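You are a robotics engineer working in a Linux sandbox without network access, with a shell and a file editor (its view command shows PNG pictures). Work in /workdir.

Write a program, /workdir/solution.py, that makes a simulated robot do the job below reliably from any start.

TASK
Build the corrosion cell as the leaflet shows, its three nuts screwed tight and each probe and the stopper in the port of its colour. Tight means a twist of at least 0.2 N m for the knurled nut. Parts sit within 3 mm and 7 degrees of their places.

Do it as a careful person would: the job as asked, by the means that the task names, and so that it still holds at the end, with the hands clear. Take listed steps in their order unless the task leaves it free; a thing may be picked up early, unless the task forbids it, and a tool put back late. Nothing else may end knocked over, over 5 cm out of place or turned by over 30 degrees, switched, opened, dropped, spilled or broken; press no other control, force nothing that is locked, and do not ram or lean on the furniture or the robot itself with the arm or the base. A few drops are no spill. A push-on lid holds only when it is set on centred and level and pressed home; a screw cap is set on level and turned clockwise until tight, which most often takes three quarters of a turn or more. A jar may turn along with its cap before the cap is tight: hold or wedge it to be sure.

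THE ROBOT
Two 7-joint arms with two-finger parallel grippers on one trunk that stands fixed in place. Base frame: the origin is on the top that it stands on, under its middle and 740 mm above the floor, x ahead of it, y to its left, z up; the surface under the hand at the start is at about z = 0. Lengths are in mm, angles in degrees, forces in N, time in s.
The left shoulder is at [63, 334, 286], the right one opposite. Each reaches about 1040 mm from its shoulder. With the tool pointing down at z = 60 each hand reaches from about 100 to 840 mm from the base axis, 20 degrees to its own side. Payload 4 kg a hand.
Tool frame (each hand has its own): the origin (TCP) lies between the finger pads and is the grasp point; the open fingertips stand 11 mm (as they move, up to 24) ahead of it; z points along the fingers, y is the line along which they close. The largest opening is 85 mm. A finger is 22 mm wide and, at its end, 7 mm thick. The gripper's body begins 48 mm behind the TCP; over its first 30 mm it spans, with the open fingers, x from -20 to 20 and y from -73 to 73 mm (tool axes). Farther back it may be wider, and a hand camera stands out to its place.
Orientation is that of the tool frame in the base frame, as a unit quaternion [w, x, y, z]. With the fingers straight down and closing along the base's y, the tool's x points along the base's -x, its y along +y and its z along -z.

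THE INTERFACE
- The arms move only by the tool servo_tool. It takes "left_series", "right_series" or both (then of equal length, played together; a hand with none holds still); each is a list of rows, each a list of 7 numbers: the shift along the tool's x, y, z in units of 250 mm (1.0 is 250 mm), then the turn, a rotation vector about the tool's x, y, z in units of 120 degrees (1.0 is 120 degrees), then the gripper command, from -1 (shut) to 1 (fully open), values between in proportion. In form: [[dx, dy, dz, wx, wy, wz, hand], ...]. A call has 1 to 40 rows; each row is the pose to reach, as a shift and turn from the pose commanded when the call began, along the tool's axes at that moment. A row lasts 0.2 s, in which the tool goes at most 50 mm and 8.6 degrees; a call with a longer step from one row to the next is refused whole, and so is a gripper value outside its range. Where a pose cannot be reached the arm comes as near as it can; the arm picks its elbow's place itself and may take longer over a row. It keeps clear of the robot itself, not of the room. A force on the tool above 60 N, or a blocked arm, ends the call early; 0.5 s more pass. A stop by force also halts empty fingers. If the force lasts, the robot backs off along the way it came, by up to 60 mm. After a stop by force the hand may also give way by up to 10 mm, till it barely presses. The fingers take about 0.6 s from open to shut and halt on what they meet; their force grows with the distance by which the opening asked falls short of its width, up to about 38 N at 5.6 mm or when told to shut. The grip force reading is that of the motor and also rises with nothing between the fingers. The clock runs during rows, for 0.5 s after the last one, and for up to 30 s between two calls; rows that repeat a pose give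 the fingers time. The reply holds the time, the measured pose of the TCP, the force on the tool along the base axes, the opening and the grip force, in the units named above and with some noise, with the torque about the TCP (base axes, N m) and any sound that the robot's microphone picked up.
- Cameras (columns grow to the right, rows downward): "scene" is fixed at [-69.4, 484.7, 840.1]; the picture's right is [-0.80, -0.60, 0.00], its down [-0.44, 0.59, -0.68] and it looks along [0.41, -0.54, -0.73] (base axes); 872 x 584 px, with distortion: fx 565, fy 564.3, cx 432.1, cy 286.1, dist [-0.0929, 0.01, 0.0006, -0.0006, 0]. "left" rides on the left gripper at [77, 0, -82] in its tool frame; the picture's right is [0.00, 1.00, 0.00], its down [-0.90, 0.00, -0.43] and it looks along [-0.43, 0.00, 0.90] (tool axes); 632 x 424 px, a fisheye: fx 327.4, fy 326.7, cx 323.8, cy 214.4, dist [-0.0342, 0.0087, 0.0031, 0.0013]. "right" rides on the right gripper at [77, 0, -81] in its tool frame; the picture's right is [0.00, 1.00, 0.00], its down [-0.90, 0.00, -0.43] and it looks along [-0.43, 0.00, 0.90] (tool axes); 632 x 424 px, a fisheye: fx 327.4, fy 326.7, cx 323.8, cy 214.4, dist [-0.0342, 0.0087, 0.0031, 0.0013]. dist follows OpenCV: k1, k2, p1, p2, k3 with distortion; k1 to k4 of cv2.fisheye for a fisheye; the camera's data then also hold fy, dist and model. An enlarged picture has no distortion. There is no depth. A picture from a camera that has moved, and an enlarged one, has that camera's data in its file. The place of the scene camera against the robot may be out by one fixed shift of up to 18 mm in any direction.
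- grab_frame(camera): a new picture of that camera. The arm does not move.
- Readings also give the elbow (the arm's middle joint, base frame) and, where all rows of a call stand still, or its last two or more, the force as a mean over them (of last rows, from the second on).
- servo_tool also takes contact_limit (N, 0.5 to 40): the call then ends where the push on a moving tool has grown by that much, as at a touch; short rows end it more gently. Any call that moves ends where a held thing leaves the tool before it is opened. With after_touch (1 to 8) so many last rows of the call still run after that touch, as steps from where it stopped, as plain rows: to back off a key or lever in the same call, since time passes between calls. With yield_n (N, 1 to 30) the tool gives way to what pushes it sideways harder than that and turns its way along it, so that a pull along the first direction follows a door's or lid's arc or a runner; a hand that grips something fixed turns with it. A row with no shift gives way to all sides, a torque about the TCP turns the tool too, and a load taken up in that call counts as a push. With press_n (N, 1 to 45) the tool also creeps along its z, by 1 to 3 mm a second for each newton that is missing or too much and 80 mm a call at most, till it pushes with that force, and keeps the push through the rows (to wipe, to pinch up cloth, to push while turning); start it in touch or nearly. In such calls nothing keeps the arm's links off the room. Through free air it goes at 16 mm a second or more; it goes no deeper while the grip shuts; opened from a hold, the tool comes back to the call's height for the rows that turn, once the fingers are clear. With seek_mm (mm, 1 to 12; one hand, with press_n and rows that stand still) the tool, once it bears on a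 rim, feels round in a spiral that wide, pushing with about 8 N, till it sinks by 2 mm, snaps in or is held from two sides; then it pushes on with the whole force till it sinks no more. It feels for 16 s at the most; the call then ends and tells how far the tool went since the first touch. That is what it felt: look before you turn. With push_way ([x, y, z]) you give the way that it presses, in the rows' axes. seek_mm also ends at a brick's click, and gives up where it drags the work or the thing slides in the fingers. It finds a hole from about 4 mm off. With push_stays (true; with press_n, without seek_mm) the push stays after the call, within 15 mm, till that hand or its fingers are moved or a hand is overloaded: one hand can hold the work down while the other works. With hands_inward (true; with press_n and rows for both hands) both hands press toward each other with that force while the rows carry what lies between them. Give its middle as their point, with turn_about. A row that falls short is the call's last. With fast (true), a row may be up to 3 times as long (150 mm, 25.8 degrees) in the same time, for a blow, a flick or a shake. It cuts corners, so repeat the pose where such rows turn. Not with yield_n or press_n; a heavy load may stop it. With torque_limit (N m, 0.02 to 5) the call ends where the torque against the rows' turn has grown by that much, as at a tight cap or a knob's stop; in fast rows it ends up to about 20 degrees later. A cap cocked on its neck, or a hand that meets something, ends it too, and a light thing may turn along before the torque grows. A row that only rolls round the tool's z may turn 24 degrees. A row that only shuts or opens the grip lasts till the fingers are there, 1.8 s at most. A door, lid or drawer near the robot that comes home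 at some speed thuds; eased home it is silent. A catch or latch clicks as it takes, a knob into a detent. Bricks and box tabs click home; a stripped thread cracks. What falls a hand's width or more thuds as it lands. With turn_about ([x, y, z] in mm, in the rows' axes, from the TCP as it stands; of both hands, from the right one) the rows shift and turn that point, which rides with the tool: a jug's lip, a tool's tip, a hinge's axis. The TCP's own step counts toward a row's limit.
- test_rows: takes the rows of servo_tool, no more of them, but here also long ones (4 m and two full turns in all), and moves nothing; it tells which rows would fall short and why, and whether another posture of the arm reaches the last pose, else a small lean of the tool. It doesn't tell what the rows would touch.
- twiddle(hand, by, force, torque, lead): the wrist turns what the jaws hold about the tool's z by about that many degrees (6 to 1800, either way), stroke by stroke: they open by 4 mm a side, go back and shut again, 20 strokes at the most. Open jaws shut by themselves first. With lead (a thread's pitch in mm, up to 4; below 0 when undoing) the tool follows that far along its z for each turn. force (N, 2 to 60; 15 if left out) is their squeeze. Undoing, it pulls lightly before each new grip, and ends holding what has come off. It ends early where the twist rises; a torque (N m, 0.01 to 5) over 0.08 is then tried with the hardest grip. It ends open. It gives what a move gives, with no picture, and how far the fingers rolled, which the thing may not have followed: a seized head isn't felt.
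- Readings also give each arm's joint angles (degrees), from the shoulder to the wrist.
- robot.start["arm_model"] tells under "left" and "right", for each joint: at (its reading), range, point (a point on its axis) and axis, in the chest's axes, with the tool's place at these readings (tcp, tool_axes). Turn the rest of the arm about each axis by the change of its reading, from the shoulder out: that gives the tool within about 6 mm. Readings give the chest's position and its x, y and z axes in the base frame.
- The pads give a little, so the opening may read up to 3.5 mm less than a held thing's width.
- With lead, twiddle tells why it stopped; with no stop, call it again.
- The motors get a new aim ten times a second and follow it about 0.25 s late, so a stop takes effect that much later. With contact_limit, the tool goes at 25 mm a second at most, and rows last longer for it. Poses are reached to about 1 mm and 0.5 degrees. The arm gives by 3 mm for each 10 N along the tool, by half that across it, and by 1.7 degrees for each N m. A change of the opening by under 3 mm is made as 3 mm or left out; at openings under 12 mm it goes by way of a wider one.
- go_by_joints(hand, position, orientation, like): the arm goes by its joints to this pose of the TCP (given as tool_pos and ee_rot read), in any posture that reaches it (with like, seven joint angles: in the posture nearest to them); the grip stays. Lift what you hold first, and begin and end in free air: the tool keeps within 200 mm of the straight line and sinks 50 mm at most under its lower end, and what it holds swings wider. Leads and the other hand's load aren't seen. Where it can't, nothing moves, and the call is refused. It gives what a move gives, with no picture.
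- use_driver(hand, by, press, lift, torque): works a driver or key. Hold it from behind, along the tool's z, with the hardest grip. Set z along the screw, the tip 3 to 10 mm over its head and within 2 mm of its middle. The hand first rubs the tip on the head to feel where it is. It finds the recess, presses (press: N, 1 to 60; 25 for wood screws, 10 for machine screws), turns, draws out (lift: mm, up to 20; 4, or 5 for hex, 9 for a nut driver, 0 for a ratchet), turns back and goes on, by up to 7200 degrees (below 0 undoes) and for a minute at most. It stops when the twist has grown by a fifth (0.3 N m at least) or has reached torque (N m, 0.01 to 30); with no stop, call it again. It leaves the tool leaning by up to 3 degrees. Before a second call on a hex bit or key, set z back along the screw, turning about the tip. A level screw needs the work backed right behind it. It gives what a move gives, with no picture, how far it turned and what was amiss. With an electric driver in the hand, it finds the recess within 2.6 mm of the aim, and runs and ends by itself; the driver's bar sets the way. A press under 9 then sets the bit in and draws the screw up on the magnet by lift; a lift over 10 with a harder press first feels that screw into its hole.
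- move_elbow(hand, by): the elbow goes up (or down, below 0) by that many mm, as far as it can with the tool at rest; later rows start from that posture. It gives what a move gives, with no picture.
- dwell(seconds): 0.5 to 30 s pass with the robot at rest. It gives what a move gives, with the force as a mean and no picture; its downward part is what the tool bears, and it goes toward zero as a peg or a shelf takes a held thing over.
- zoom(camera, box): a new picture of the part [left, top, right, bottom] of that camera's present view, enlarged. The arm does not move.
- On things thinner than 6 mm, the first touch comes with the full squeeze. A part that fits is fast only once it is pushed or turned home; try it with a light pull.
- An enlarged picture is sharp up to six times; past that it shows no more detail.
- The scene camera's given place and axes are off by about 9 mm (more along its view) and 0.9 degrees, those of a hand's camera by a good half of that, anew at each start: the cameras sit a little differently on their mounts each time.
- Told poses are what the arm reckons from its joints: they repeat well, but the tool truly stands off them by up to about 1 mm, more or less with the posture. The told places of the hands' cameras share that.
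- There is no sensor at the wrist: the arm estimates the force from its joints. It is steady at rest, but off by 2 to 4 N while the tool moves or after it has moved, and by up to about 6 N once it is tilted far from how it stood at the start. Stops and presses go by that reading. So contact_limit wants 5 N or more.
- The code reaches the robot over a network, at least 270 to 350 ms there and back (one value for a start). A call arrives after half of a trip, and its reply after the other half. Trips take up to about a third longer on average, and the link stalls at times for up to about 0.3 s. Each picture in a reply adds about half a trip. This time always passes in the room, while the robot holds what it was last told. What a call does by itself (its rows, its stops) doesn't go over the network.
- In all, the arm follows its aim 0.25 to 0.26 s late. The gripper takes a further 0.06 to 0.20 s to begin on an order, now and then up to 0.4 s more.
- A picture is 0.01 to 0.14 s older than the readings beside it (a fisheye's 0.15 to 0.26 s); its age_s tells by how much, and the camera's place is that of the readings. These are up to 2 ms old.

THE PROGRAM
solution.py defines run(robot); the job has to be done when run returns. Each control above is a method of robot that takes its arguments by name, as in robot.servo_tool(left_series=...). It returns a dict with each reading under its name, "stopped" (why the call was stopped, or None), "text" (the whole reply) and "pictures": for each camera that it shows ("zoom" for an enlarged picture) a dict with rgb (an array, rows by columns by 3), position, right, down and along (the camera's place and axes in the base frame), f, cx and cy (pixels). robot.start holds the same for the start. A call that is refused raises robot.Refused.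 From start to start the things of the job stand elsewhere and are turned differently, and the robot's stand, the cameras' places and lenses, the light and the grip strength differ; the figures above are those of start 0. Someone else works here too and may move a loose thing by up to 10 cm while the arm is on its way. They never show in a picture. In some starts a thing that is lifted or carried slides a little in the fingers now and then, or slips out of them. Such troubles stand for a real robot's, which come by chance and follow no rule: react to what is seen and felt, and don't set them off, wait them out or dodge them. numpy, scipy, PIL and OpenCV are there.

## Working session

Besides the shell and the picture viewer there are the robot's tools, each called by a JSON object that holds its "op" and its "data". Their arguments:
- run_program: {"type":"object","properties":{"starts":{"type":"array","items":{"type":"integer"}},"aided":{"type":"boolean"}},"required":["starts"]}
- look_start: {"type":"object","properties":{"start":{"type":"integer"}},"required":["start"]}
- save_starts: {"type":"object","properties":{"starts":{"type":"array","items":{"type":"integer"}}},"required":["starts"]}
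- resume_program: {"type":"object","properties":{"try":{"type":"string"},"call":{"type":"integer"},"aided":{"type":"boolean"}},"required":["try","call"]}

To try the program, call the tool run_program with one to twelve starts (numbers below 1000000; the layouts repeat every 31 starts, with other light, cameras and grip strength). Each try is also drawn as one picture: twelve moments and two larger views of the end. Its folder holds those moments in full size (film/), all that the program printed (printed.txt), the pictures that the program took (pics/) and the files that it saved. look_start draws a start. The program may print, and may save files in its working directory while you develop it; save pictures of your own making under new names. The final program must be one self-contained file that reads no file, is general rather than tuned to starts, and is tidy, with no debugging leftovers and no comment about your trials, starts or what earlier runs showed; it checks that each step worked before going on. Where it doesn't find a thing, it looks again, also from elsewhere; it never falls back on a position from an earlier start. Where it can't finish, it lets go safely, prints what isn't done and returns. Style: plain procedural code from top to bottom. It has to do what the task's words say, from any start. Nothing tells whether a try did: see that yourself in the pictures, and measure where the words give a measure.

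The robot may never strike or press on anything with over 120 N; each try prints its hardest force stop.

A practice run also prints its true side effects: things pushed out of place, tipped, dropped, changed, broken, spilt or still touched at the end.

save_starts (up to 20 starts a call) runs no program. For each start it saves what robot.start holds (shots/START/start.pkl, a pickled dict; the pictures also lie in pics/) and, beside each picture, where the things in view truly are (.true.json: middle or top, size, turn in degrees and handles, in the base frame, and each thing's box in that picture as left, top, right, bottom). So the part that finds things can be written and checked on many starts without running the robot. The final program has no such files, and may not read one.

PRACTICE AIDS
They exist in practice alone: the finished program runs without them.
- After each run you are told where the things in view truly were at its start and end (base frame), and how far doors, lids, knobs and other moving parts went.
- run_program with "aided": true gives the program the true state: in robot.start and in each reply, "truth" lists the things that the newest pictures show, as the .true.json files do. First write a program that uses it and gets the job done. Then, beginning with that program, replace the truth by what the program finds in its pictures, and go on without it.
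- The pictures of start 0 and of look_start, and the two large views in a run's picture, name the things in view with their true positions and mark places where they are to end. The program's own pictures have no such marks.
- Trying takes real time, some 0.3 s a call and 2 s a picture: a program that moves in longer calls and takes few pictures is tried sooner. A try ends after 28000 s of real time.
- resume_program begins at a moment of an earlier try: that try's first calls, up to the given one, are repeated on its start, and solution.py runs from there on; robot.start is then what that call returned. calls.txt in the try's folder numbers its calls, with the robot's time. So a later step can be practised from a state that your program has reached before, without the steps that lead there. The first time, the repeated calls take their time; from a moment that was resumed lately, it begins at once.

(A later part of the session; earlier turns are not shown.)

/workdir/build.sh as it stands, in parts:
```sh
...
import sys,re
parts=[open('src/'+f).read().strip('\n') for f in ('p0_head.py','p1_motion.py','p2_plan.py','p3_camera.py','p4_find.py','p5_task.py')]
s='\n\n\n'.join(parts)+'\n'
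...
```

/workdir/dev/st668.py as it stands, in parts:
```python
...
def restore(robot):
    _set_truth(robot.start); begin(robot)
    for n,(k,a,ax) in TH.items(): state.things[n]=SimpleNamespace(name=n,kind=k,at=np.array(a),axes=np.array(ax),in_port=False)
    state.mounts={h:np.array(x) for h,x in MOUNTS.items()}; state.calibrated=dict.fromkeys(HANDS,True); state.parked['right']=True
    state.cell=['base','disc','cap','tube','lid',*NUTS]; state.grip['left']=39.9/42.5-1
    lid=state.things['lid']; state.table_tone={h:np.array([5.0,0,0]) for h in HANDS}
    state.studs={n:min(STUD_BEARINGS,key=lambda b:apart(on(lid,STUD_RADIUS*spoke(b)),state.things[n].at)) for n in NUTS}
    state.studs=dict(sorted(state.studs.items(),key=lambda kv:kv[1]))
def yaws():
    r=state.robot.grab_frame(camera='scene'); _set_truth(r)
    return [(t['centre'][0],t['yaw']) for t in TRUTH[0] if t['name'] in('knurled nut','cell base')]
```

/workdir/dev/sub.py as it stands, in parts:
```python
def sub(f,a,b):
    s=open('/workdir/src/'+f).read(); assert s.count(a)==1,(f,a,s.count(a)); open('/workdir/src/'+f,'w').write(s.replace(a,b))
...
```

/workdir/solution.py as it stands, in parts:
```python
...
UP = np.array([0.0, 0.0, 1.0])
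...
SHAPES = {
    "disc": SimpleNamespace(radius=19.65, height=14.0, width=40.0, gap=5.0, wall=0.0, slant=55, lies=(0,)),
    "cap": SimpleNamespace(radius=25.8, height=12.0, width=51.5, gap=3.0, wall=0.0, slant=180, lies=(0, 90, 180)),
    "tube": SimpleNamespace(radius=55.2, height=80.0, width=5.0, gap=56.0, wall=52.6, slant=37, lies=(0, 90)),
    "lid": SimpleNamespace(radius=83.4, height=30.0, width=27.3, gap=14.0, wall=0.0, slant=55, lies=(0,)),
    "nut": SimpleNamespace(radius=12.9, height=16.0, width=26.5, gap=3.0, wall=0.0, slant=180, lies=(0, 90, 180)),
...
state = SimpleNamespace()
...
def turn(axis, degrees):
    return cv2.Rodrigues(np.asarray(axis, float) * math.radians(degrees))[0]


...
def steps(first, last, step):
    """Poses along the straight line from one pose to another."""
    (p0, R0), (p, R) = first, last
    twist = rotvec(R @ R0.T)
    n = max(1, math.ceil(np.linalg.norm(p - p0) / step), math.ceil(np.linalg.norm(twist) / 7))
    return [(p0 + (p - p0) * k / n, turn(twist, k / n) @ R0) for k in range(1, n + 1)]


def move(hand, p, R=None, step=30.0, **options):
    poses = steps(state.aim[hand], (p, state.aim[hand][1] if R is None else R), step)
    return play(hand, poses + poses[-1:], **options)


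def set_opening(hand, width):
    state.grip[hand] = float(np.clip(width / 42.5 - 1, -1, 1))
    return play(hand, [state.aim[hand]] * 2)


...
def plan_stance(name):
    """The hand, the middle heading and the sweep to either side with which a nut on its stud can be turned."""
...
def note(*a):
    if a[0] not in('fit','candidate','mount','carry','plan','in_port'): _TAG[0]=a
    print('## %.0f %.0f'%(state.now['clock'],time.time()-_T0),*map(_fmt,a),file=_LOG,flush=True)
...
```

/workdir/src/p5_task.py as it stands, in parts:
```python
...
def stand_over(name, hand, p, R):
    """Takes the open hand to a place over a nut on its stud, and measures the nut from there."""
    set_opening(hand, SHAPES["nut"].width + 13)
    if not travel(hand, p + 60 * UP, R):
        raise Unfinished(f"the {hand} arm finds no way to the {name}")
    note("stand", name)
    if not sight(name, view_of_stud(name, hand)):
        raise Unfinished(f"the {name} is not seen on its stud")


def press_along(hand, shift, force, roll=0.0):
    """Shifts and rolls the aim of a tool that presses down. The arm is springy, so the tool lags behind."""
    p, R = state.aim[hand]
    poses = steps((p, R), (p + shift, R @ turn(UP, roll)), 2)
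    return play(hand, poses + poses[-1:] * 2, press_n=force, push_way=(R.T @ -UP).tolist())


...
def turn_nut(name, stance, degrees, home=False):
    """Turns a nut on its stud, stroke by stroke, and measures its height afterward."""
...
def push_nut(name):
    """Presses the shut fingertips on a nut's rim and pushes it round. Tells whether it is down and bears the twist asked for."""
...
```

```bash
cd /workdir && grep -E "^## .* (rim|slid|pushed|home|turned)|stopped in|Error" runs/038_start668/log.txt | grep -v "changed by as much" | cut -c1-170 | head -56; sed -n '/stand second nut/,/turned second nut/p' runs/038_start668/log.txt | grep servo | head -32 | sed 's/, .push_way.*//' | cut -c1-150
```

```text
## 1603 33 home 0 [1.07, 0.19, 3.16] [-0.26, 0.07, 0.0] [-5.0, -7.1, 28.9]
## 1605 46 home 0 [1.06, 0.19, 3.16] [-0.61, -0.97, 0.0] [-5.4, -10.2, 44.0]
## 1606 62 home 10 [0.89, 0.07, 3.06] [-0.97, -2.0, 0.0] [-3.3, -9.1, 42.1]
## 1608 78 home 10 [1.86, 0.04, 3.18] [-1.33, -2.83, 0.0] [-5.2, -5.4, 45.7]
## 1610 95 home 10 [1.14, 0.14, 3.08] [-2.29, -4.47, 0.0] [-4.1, -3.1, 46.2]
## 1611 112 home 10 [1.67, 0.25, 2.98] [-3.14, -5.3, 0.0] [-3.5, -2.0, 45.0]
## 1613 132 home 10 [1.81, 0.28, 2.91] [-4.6, -6.23, 0.0] [1.5, -1.5, 44.1]
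## 1614 149 home 10 [2.87, 0.25, 3.05] [-6.36, -6.97, 0.0] [2.7, 2.0, 44.9]
## 1626 201 home 0 [1.23, -0.16, 3.19] [0.15, 0.36, 0.0] [-6.6, -7.9, 27.2]
## 1628 216 home 0 [1.22, -0.15, 3.29] [0.1, -0.89, 0.0] [-8.7, -9.4, 44.5]
## 1629 234 home 10 [1.14, -0.13, 3.29] [0.04, -2.13, 0.0] [-7.5, -8.4, 45.7]
## 1631 252 home 10 [1.86, 0.03, 3.11] [-0.21, -3.28, 0.0] [-5.4, -7.8, 45.5]
## 1633 270 home 10 [-0.05, -0.07, 3.09] [-1.16, -4.92, 0.0] [-5.4, -5.1, 44.3]
## 1634 288 home 10 [0.78, -0.12, 3.0] [-1.11, -4.97, 0.0] [-5.0, -4.5, 45.3]
## 1636 306 home 10 [2.11, -0.03, 3.04] [-1.67, -5.61, 0.0] [-3.1, -0.9, 44.7]
## 1637 327 home 10 [2.82, 0.11, 2.97] [-3.52, -6.76, 0.0] [1.0, 1.2, 44.0]
## 1647 367 turned first nut
## 1670 398 home 0 [1.34, 0.03, 4.14] [0.27, 0.35, 0.0] [-5.6, -8.9, 22.1]
## 1671 413 home 0 [1.33, 0.02, 4.14] [0.24, -1.0, 0.0] [-7.1, -12.9, 44.5]
## 1673 431 home 10 [1.55, 0.08, 4.15] [0.21, -2.35, 0.0] [-7.9, -10.0, 43.9]
## 1674 449 home 10 [2.08, -0.09, 4.17] [-0.11, -3.89, 0.0] [-7.1, -6.3, 44.2]
## 1676 467 home 10 [2.17, 0.02, 4.08] [-0.74, -5.94, 0.0] [-5.0, -2.7, 45.0]
## 1678 483 home 10 [2.92, 0.16, 4.01] [-1.87, -7.89, 0.0] [-1.8, -0.8, 44.8]
## 1679 498 home 10 [3.9, 0.27, 4.08] [-3.9, -10.14, 0.0] [4.0, 6.1, 43.1]
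## 1681 517 home 10 [4.97, 0.59, 4.07] [-7.13, -12.59, 0.0] [9.1, 10.2, 44.8]
   58 servo r [299.9, 159.3, 110.5] F [-0.4, -11.6, 10.3] Tz -0.23 w 58.0 8.3 j [60, 43, -8, 81, 7, 56, -39] {'press_n': 5, 'push_way': [-0.01468661842512136, 0.008514155
   59 servo r [295.0, 168.4, 127.5] F [-2.4, 0.8, 0.5] Tz -0.26 w 39.9 0.0 j [60, 42, -8, 79, 6, 59, -40]  ['stopped in row 5 (right hand): the held thing left the tool; 
## 1693 603 home 0 [0.95, 0.04, 3.2] [0.05, 0.15, 0.0] [-4.7, -6.8, 25.4]
## 1695 620 home 0 [0.94, 0.05, 3.2] [0.0, -0.8, 0.0] [-6.1, -11.0, 44.6]
## 1696 638 home 10 [2.01, -0.29, 3.11] [-0.05, -1.75, 0.0] [-4.4, -8.7, 45.0]
## 1698 655 home 10 [1.8, -0.38, 3.02] [-0.1, -3.8, 0.0] [-5.0, -4.3, 45.1]
## 1700 673 home 10 [1.0, -0.3, 3.11] [-0.35, -5.65, 0.0] [-5.1, -4.6, 44.5]
## 1701 690 home 10 [1.18, -0.3, 3.12] [-0.6, -6.7, 0.0] [-2.3, -2.5, 45.2]
## 1703 705 home 10 [2.47, -0.25, 2.96] [-1.15, -7.85, 0.0] [-0.5, 0.4, 43.9]
## 1704 722 home 10 [3.02, -0.42, 2.79] [-2.9, -9.7, 0.0] [2.0, 6.8, 45.7]
## 1715 763 turned second nut
## 1738 795 home 0 [1.26, -0.56, 4.32] [0.26, -0.37, 0.0] [-5.3, -6.2, 29.5]
## 1739 812 home 0 [1.16, -0.56, 4.32] [0.81, -1.65, 0.0] [-8.2, -7.8, 44.4]
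## 1741 830 home 10 [1.09, -0.44, 4.33] [1.37, -2.82, 0.0] [-7.3, -6.8, 44.7]
## 1742 849 home 10 [0.72, 0.1, 4.22] [1.63, -4.0, 0.0] [-9.3, -5.1, 45.8]
## 1744 866 home 10 [1.65, 0.02, 4.34] [1.29, -4.67, 0.0] [-7.7, -1.0, 43.5]
## 1746 883 home 10 [1.49, 0.23, 4.24] [0.44, -6.15, 0.0] [-6.2, 1.0, 43.8]
## 1747 900 home 10 [2.8, 0.43, 4.17] [-0.7, -7.22, 0.0] [-3.3, -0.8, 46.0]
## 1749 918 home 10 [3.72, 0.48, 4.23] [-3.14, -8.8, 0.0] [0.8, 3.4, 46.1]
## 1761 969 home 0 [1.14, -0.29, 4.54] [0.19, -0.06, 0.0] [-7.3, -6.3, 29.4]
## 1762 986 home 0 [1.14, -0.29, 4.64] [0.47, -1.22, 0.0] [-8.0, -8.7, 46.5]
## 1764 1005 home 10 [2.26, -0.05, 4.45] [0.76, -2.37, 0.0] [-6.7, -3.8, 43.4]
## 1765 1024 home 10 [2.88, -0.24, 4.47] [0.44, -4.63, 0.0] [-6.2, 2.2, 44.0]
## 1767 1042 home 10 [2.09, -0.15, 4.37] [-0.27, -7.49, 0.0] [-2.8, 3.7, 45.2]
## 1768 1059 home 10 [1.19, 0.05, 4.26] [-1.19, -9.45, 0.0] [-2.2, 4.1, 44.5]
## 1770 1076 home 10 [0.63, 0.28, 4.35] [-2.0, -10.41, 0.0] [-2.2, 5.2, 46.6]
## 1772 1093 home 10 [0.44, 0.37, 4.35] [-2.71, -10.67, 0.0] [-0.4, 7.0, 44.5]
## 1782 1133 turned third nut
## 1805 1165 home 0 [1.34, -0.62, 5.13] [0.42, -0.26, 0.0] [-6.0, -6.4, 20.2]
## 1806 1181 home 0 [1.33, -0.62, 5.13] [1.04, -1.62, 0.0] [-8.8, -10.1, 42.9]
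## 1808 1197 home 10 [2.27, -0.4, 5.05] [1.66, -2.98, 0.0] [-5.8, -9.3, 45.2]
   46 servo r [295.6, 164.0, 132.9] F [-1.4, 0.0, 0.6] Tz -0.09 w 39.7 0.0 j [63, 41, -2, 79, 2, 59, -6] {'contact_limit': 12} 
   47 servo r [295.6, 163.4, 132.7] F [0.5, -4.5, 2.5] Tz -0.09 w 26.9 21.2 j [76, 42, 20, 80, -15, 60, -23]  
   48 servo r [295.3, 163.4, 132.5] F [-1.3, -1.5, -0.1] Tz -0.17 w 26.9 21.2 j [51, 44, -24, 79, 19, 61, 12]  
   49 servo r [295.6, 165.1, 128.6] F [-5.6, -8.9, 22.1] Tz -0.14 w 26.9 20.9 j [51, 44, -24, 79, 19, 61, 11] {'press_n': 45.0
   50 servo r [295.6, 165.1, 128.6] F [-7.1, -12.9, 44.5] Tz -0.13 w 26.9 21.0 j [51, 44, -24, 79, 19, 60, 11] {'press_n': 45.0
   51 servo r [295.9, 165.3, 128.6] F [-7.9, -10.0, 43.9] Tz 0.32 w 26.9 20.8 j [52, 44, -22, 79, 17, 60, 4] {'press_n': 45.0
   52 servo r [296.2, 165.8, 128.6] F [-7.1, -6.3, 44.2] Tz 0.24 w 26.9 20.4 j [54, 43, -19, 80, 15, 59, -5] {'press_n': 45.0
   53 servo r [296.7, 165.7, 128.7] F [-5.0, -2.7, 45.0] Tz 0.2 w 26.5 20.9 j [55, 42, -16, 80, 13, 58, -14] {'press_n': 45.0
   54 servo r [297.6, 166.0, 128.8] F [-1.8, -0.8, 44.8] Tz 0.32 w 26.9 20.6 j [57, 42, -14, 80, 11, 58, -22] {'press_n': 45.0
   55 servo r [298.8, 166.2, 128.8] F [4.0, 6.1, 43.1] Tz 0.12 w 26.9 20.8 j [58, 41, -11, 81, 9, 56, -31] {'press_n': 45.0
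   56 servo r [300.3, 165.9, 128.9] F [9.1, 10.2, 44.8] Tz 0.26 w 26.9 20.8 j [60, 41, -8, 82, 7, 55, -39] {'press_n': 45.0
   57 servo r [292.7, 159.5, 106.5] F [3.5, 8.9, 13.3] Tz -0.09 w 80.4 3.6 j [60, 42, -8, 84, 7, 54, -40]  
   58 servo r [299.9, 159.3, 110.5] F [-0.4, -11.6, 10.3] Tz -0.23 w 58.0 8.3 j [60, 43, -8, 81, 7, 56, -39] {'press_n': 5
   59 servo r [295.0, 168.4, 127.5] F [-2.4, 0.8, 0.5] Tz -0.26 w 39.9 0.0 j [60, 42, -8, 79, 6, 59, -40]  ['stopped in row 5 (right hand): the held t
   60 servo r [295.4, 162.9, 131.5] F [-0.8, 0.4, -0.7] Tz -0.28 w 39.9 0.1 j [60, 41, -8, 80, 6, 59, -39]  
   61 servo r [295.3, 162.6, 131.5] F [-1.9, -0.6, 0.2] Tz -0.23 w 26.9 21.4 j [39, 52, -51, 78, 41, 69, -4]  
   62 servo r [295.4, 163.7, 128.3] F [-4.7, -6.8, 25.4] Tz -0.24 w 26.9 20.9 j [39, 52, -50, 79, 41, 68, -4] {'press_n': 45.0
   63 servo r [295.4, 163.7, 128.3] F [-6.1, -11.0, 44.6] Tz -0.2 w 26.9 21.0 j [39, 52, -50, 79, 41, 68, -4] {'press_n': 45.0
   64 servo r [295.4, 164.8, 128.4] F [-4.4, -8.7, 45.0] Tz 0.18 w 26.5 20.3 j [40, 51, -48, 79, 39, 67, -12] {'press_n': 45.0
   65 servo r [295.6, 164.6, 128.5] F [-5.0, -4.3, 45.1] Tz 0.28 w 26.9 20.8 j [41, 50, -46, 79, 37, 66, -20] {'press_n': 45.0
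   66 servo r [295.6, 163.8, 128.4] F [-5.1, -4.6, 44.5] Tz 0.38 w 26.9 21.0 j [42, 49, -43, 80, 35, 64, -29] {'press_n': 45.0
   67 servo r [295.9, 163.9, 128.4] F [-2.3, -2.5, 45.2] Tz 0.28 w 26.5 20.9 j [43, 48, -40, 80, 33, 63, -38] {'press_n': 45.0
   68 servo r [297.1, 164.6, 128.6] F [-0.5, 0.4, 43.9] Tz 0.32 w 26.9 21.1 j [44, 47, -37, 80, 31, 62, -46] {'press_n': 45.0
   69 servo r [297.8, 164.7, 128.8] F [2.0, 6.8, 45.7] Tz 0.14 w 26.5 21.1 j [46, 46, -34, 80, 29, 61, -55] {'press_n': 45.0
   70 servo r [297.8, 164.8, 128.8] F [-2.6, 0.5, 1.1] Tz -0.16 w 39.7 0.0 j [46, 46, -34, 80, 28, 61, -55]  
   71 servo r [300.4, 173.9, 126.9] F [-1.8, -2.0, 5.5] Tz -0.22 w 40.3 0.8 j [47, 48, -34, 76, 28, 64, -54] {'press_n': 5
   72 servo r [296.0, 163.3, 129.5] F [-0.3, 0.0, 0.7] Tz -0.22 w 39.7 0.0 j [46, 46, -34, 79, 27, 63, -54]  
   73 servo r [295.7, 162.9, 131.8] F [0.1, 1.1, 0.4] Tz -0.33 w 39.7 0.1 j [46, 46, -34, 79, 27, 63, -55]  
   74 servo r [295.7, 162.9, 131.6] F [0.1, 1.1, 0.4] Tz -0.31 w 39.7 0.1 j [46, 46, -34, 79, 27, 63, -55]  
   75 servo r [294.9, 162.7, 191.7] F [-0.8, 1.0, 1.5] Tz -0.22 w 39.7 0.1 j [46, 42, -35, 74, 24, 71, -52]  
   122 servo r [295.6, 163.8, 134.1] F [-2.6, 1.0, 1.8] Tz -0.04 w 39.7 0.1 j [63, 41, -2, 79, 1, 60, -6] {'contact_limit': 12} 
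   123 servo r [296.5, 164.0, 133.7] F [0.7, -1.6, 0.5] Tz -0.17 w 26.9 21.1 j [76, 42, 20, 80, -15, 60, -23]  
```

```bash
cd /workdir && python3 - <<'E'
import sys; sys.path.insert(0,'dev')
from sub import *
sub('p5_task.py','''    set_opening(hand, SHAPES["nut"].width + 13)
    press_along(hand, -spring, 5)
    for _ in range(2):
        move(hand, p, R @ turn(UP, 60), step=4)
''','''    press_along(hand, -spring, 4)  # Fingers that open under a load splay.
    set_opening(hand, SHAPES["nut"].width + 13)
    move(hand, p, R @ turn(UP, 60), step=4)
''')
sub('p5_task.py','poses = steps((p, R), (p + shift, R @ turn(UP, roll)), 2)','poses = steps((p, R), (p + shift, R @ turn(UP, roll)), 4)')
E
cat > dev/exp_press.py <<'E'

_ph=press_home
def press_home(hand,back):
    _ph(hand,back); print('  ',yaws())
def run(robot):
    restore(robot)
    try:
        print(yaws())
        for n in state.studs:
            print(n); turn_nut(n,plan_stance(n),180,home=True)
        for n in state.studs:
            print(n,push_nut(n),yaws())
    except Exception:
        traceback.print_exc(file=_LOG); _LOG.flush(); print('CRASH')
    note('end')
E
./build.sh dev; cat dev/st668.py dev/exp_press.py >> solution.py
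```

```text
1955 solution.py
```

{"op": "resume_program", "data": {"try": "025_start668", "call": 632, "aided": true}}

```text
start 668: the program ran to its end; ended at 1881 s after 172 calls; force stops 0; side effects: none; picture: runs/039_start668/film.png
truly, at the start (base frame, mm): cell base middle [308.0, 95.0, 61.0], turned -99.0 degrees; polished sample disc middle [227.0, 461.0, 7.0], turned -123.0 degrees; masking cap middle [353.0, 458.0, 6.0], turned -111.0 degrees; cell tube middle [225.0, 312.0, 40.0], turned 12.0 degrees; cell lid middle [504.0, 349.0, 15.0], turned 10.0 degrees; graphite electrode middle [328.0, -91.0, 84.0], turned -162.0 degrees; graphite electrode middle [310.0, -202.0, 84.0], turned -162.0 degrees; gas tube middle [294.0, -155.0, 82.0], turned -162.0 degrees; temperature probe middle [359.0, -186.0, 88.0], turned -162.0 degrees; port stopper middle [279.0, -107.0, 105.0], turned -162.0 degrees; reference electrode middle [344.0, -139.0, 72.0], turned -162.0 degrees; knurled nut middle [125.0, 42.0, 8.0], turned -130.0 degrees; knurled nut middle [342.0, -342.0, 8.0], turned 9.0 degrees; knurled nut middle [157.0, -88.0, 8.0], turned 13.0 degrees; electrode holder middle [319.0, -147.0, 50.0], turned -72.0 degrees; leaflet middle [587.0, -74.0, 133.0], turned -84.0 degrees
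truly, at the end (base frame, mm): cell base middle [308.0, 95.0, 61.0], turned -99.0 degrees; polished sample disc middle [307.0, 96.0, 21.0], turned 126.0 degrees; masking cap middle [307.0, 96.0, 25.0], turned 168.0 degrees; cell tube middle [308.0, 96.0, 54.0], turned 22.0 degrees; cell lid middle [316.0, 94.0, 109.0], turned -99.0 degrees; graphite electrode middle [328.0, -91.0, 84.0], turned -162.0 degrees; graphite electrode middle [310.0, -202.0, 84.0], turned -162.0 degrees; gas tube middle [294.0, -155.0, 82.0], turned -162.0 degrees; temperature probe middle [359.0, -186.0, 88.0], turned -162.0 degrees; port stopper middle [279.0, -107.0, 105.0], turned -162.0 degrees; reference electrode middle [344.0, -139.0, 72.0], turned -162.0 degrees; knurled nut middle [274.0, 35.0, 112.0], turned -176.0 degrees; knurled nut middle [294.0, 163.0, 112.0], turned 56.0 degrees; knurled nut middle [376.0, 85.0, 112.0], turned -12.0 degrees; electrode holder middle [319.0, -147.0, 50.0], turned -72.0 degrees; leaflet middle [587.0, -74.0, 133.0], turned -84.0 degrees
[(308.0, -99.0), (274.0, -165.0), (294.0, 70.0), (376.0, -12.0)]
first nut
   [(308.0, -99.0), (274.0, -164.0), (294.0, 70.0), (376.0, -13.0)]
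   [(308.0, -99.0), (274.0, -164.0), (294.0, 70.0), (376.0, -13.0)]
second nut
   [(308.0, -99.0), (274.0, -164.0), (294.0, 57.0), (376.0, -13.0)]
   [(308.0, -99.0), (274.0, -164.0), (294.0, 55.0), (376.0, -13.0)]
third nut
   [(308.0, -99.0), (274.0, -172.0), (294.0, 55.0), (376.0, -13.0)]
   [(308.0, -99.0), (274.0, -176.0), (294.0, 55.0), (376.0, -13.0)]
first nut True [(308.0, -99.0), (274.0, -176.0), (294.0, 55.0), (376.0, -12.0)]
second nut True [(308.0, -99.0), (274.0, -176.0), (294.0, 56.0), (376.0, -12.0)]
third nut True [(308.0, -99.0), (274.0, -176.0), (294.0, 56.0), (376.0, -12.0)]
```

```bash
cd /workdir && grep -E "^## .* (rim|slid|pushed)|stopped in|Error" runs/039_start668/log.txt | grep -v "changed by as much" | cut -c1-170 | head -56; grep -B1 -A3 "'press_n': 4," runs/039_start668/log.txt | grep servo | sed 's/, .push_way.*//; s/ j .*\]//' | cut -c1-150
```

```text
## 1802 956 rim first nut {hand=left way=170.75 heading=350.75 cost=2.09} [0.05, 0.2, -3.26] -2.01
## 1804 960 slid first nut 4.00 0.10 [1.26, -5.27, 44.1]
## 1805 964 slid first nut 8.00 0.31 [-5.66, -6.9, 44.0]
## 1807 968 slid first nut 12.00 0.92 [-12.09, -5.41, 43.9]
## 1809 973 slid first nut 16.00 1.38 [-17.89, -5.85, 45.3]
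## 1810 977 slid first nut 20.00 2.31 [-23.18, -5.09, 43.2]
## 1815 989 pushed first nut 0.30
## 1839 1009 rim second nut {hand=right way=-78.83 heading=101.17 cost=2.11} [0.98, -0.02, -2.83] -0.94
## 1841 1013 slid second nut 4.00 0.08 [4.98, -8.83, 43.2]
## 1842 1018 slid second nut 8.00 0.27 [-0.41, -8.28, 44.5]
## 1844 1022 slid second nut 12.00 0.57 [-7.38, -7.41, 44.0]
## 1845 1027 slid second nut 16.00 0.55 [-13.63, -7.09, 44.0]
## 1846 1031 slid second nut 20.00 0.82 [-19.6, -5.81, 44.4]
## 1848 1035 slid second nut 24.00 5.33 [-17.9, -2.89, 43.4]
## 1849 1039 slid second nut 28.00 6.20 [-22.51, -1.47, 43.3]
## 1854 1053 pushed second nut 0.29
## 1872 1070 rim third nut {hand=right way=60.84 heading=60.84 cost=1.73} [-0.87, -0.43, -1.99] -0.41
## 1874 1074 slid third nut 4.00 0.71 [-18.17, 0.97, 46.5]
## 1875 1078 slid third nut 8.00 4.70 [-19.63, 1.53, 44.1]
## 1876 1081 slid third nut 12.00 8.55 [-19.46, 1.62, 44.4]
## 1881 1090 pushed third nut 0.25
   19 servo r [381.3, 86.0, 128.7] F [0.7, 1.0, 4.3] Tz -0.14 w 26.9 21.1 {'press_n': 4
   20 servo r [381.3, 85.9, 128.7] F [-2.1, 0.6, -0.9] Tz -0.15 w 39.7 0.0  
   21 servo r [373.9, 83.2, 127.5] F [-0.7, 0.1, -0.2] Tz -0.12 w 39.7 0.0  
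   22 servo r [376.3, 81.9, 128.4] F [0.1, 0.3, 0.0] Tz -0.35 w 26.5 20.4  
   31 servo r [375.6, 84.2, 128.5] F [0.3, -2.4, 4.8] Tz -0.06 w 26.9 21.1 {'press_n': 4
   32 servo r [375.6, 84.2, 128.5] F [-0.3, -1.5, -1.4] Tz -0.18 w 39.7 0.2  
   33 servo r [375.3, 82.5, 127.3] F [-0.5, 1.6, 2.8] Tz -0.1 w 39.9 1.4  
   34 servo r [375.3, 82.5, 127.3] F [-0.4, 1.6, 2.8] Tz -0.09 w 39.9 1.3  
   55 servo r [301.1, 166.4, 128.8] F [4.7, 2.8, 3.6] Tz -0.1 w 26.9 20.5 {'press_n': 4
   56 servo r [301.1, 166.4, 128.8] F [-0.8, -0.1, 1.8] Tz -0.2 w 39.7 0.0  
   57 servo r [291.4, 162.8, 129.7] F [0.2, -0.1, -0.7] Tz -0.14 w 39.7 0.0  
   58 servo r [295.5, 163.0, 129.9] F [1.2, -0.1, 1.5] Tz -0.11 w 26.9 20.6  
   67 servo r [296.1, 163.6, 128.6] F [2.7, 2.3, 3.5] Tz 0.04 w 26.5 20.8 {'press_n': 4
   68 servo r [296.0, 163.6, 128.6] F [-2.4, 1.2, 0.6] Tz -0.05 w 39.7 0.1  
   69 servo r [291.4, 162.5, 127.3] F [-1.0, 1.6, 3.9] Tz -0.16 w 39.7 0.0  
   70 servo r [291.4, 162.5, 127.2] F [-0.8, 1.9, 4.4] Tz -0.16 w 39.7 0.2  
   91 servo r [278.3, 37.1, 128.4] F [1.4, 2.2, 3.1] Tz -0.07 w 26.5 20.9 {'press_n': 4
   92 servo r [278.2, 37.0, 128.3] F [-1.0, 2.0, -0.4] Tz -0.19 w 39.7 0.0  
   93 servo r [273.1, 35.8, 130.5] F [0.1, 0.7, -0.6] Tz -0.16 w 39.7 0.0  
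   94 servo r [275.0, 35.5, 130.9] F [3.0, -1.2, 0.5] Tz -0.04 w 26.9 20.8  
   103 servo r [275.7, 35.5, 128.4] F [2.7, -1.0, 4.3] Tz -0.04 w 26.5 21.2 {'press_n': 4
   104 servo r [275.7, 35.5, 128.4] F [-0.9, 0.5, 0.6] Tz -0.13 w 39.7 0.1  
   105 servo r [272.6, 36.4, 129.3] F [-1.5, -0.9, -0.3] Tz -0.26 w 39.7 0.1  
   106 servo r [272.6, 36.3, 129.2] F [-1.5, -0.8, -0.3] Tz -0.25 w 39.7 0.1  
```

```bash
cd /workdir; cat build.sh; wc -l src/*.py; ls runs | tail -30
```

```text
#!/bin/bash
# build.sh dev | final
cd /workdir
python3 - "$1" <<'PY'
import sys,re
parts=[open('src/'+f).read().strip('\n') for f in ('p0_head.py','p1_motion.py','p2_plan.py','p3_camera.py','p4_find.py','p5_task.py')]
s='\n\n\n'.join(parts)+'\n'
if sys.argv[1]=='final': s=''.join(l for l in s.splitlines(True) if not re.match(r'\s*(note|peek)\(',l))
else: s+=open('dev/log.py').read()
open('solution.py','w').write(s)
PY
python3 -c "import ast;ast.parse(open('/workdir/solution.py').read())"; python3 -m pyflakes solution.py 2>/dev/null | head; wc -l solution.py
  208 src/p0_head.py
  169 src/p1_motion.py
  356 src/p2_plan.py
  325 src/p3_camera.py
  398 src/p4_find.py
  440 src/p5_task.py
 1896 total
021_start171
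021_start172
021_start173
021_start174
025_start159
025_start625
025_start664
025_start666
025_start668
025_start669
025_start685
025_start690
025_start696
025_start699
026_start161
026_start668
026_start75
027_start668
028_start668
029_start668
030_start668
031_start668
032_start668
033_start668
034_start668
035_start668
036_start668
037_start668
038_start668
039_start668
```

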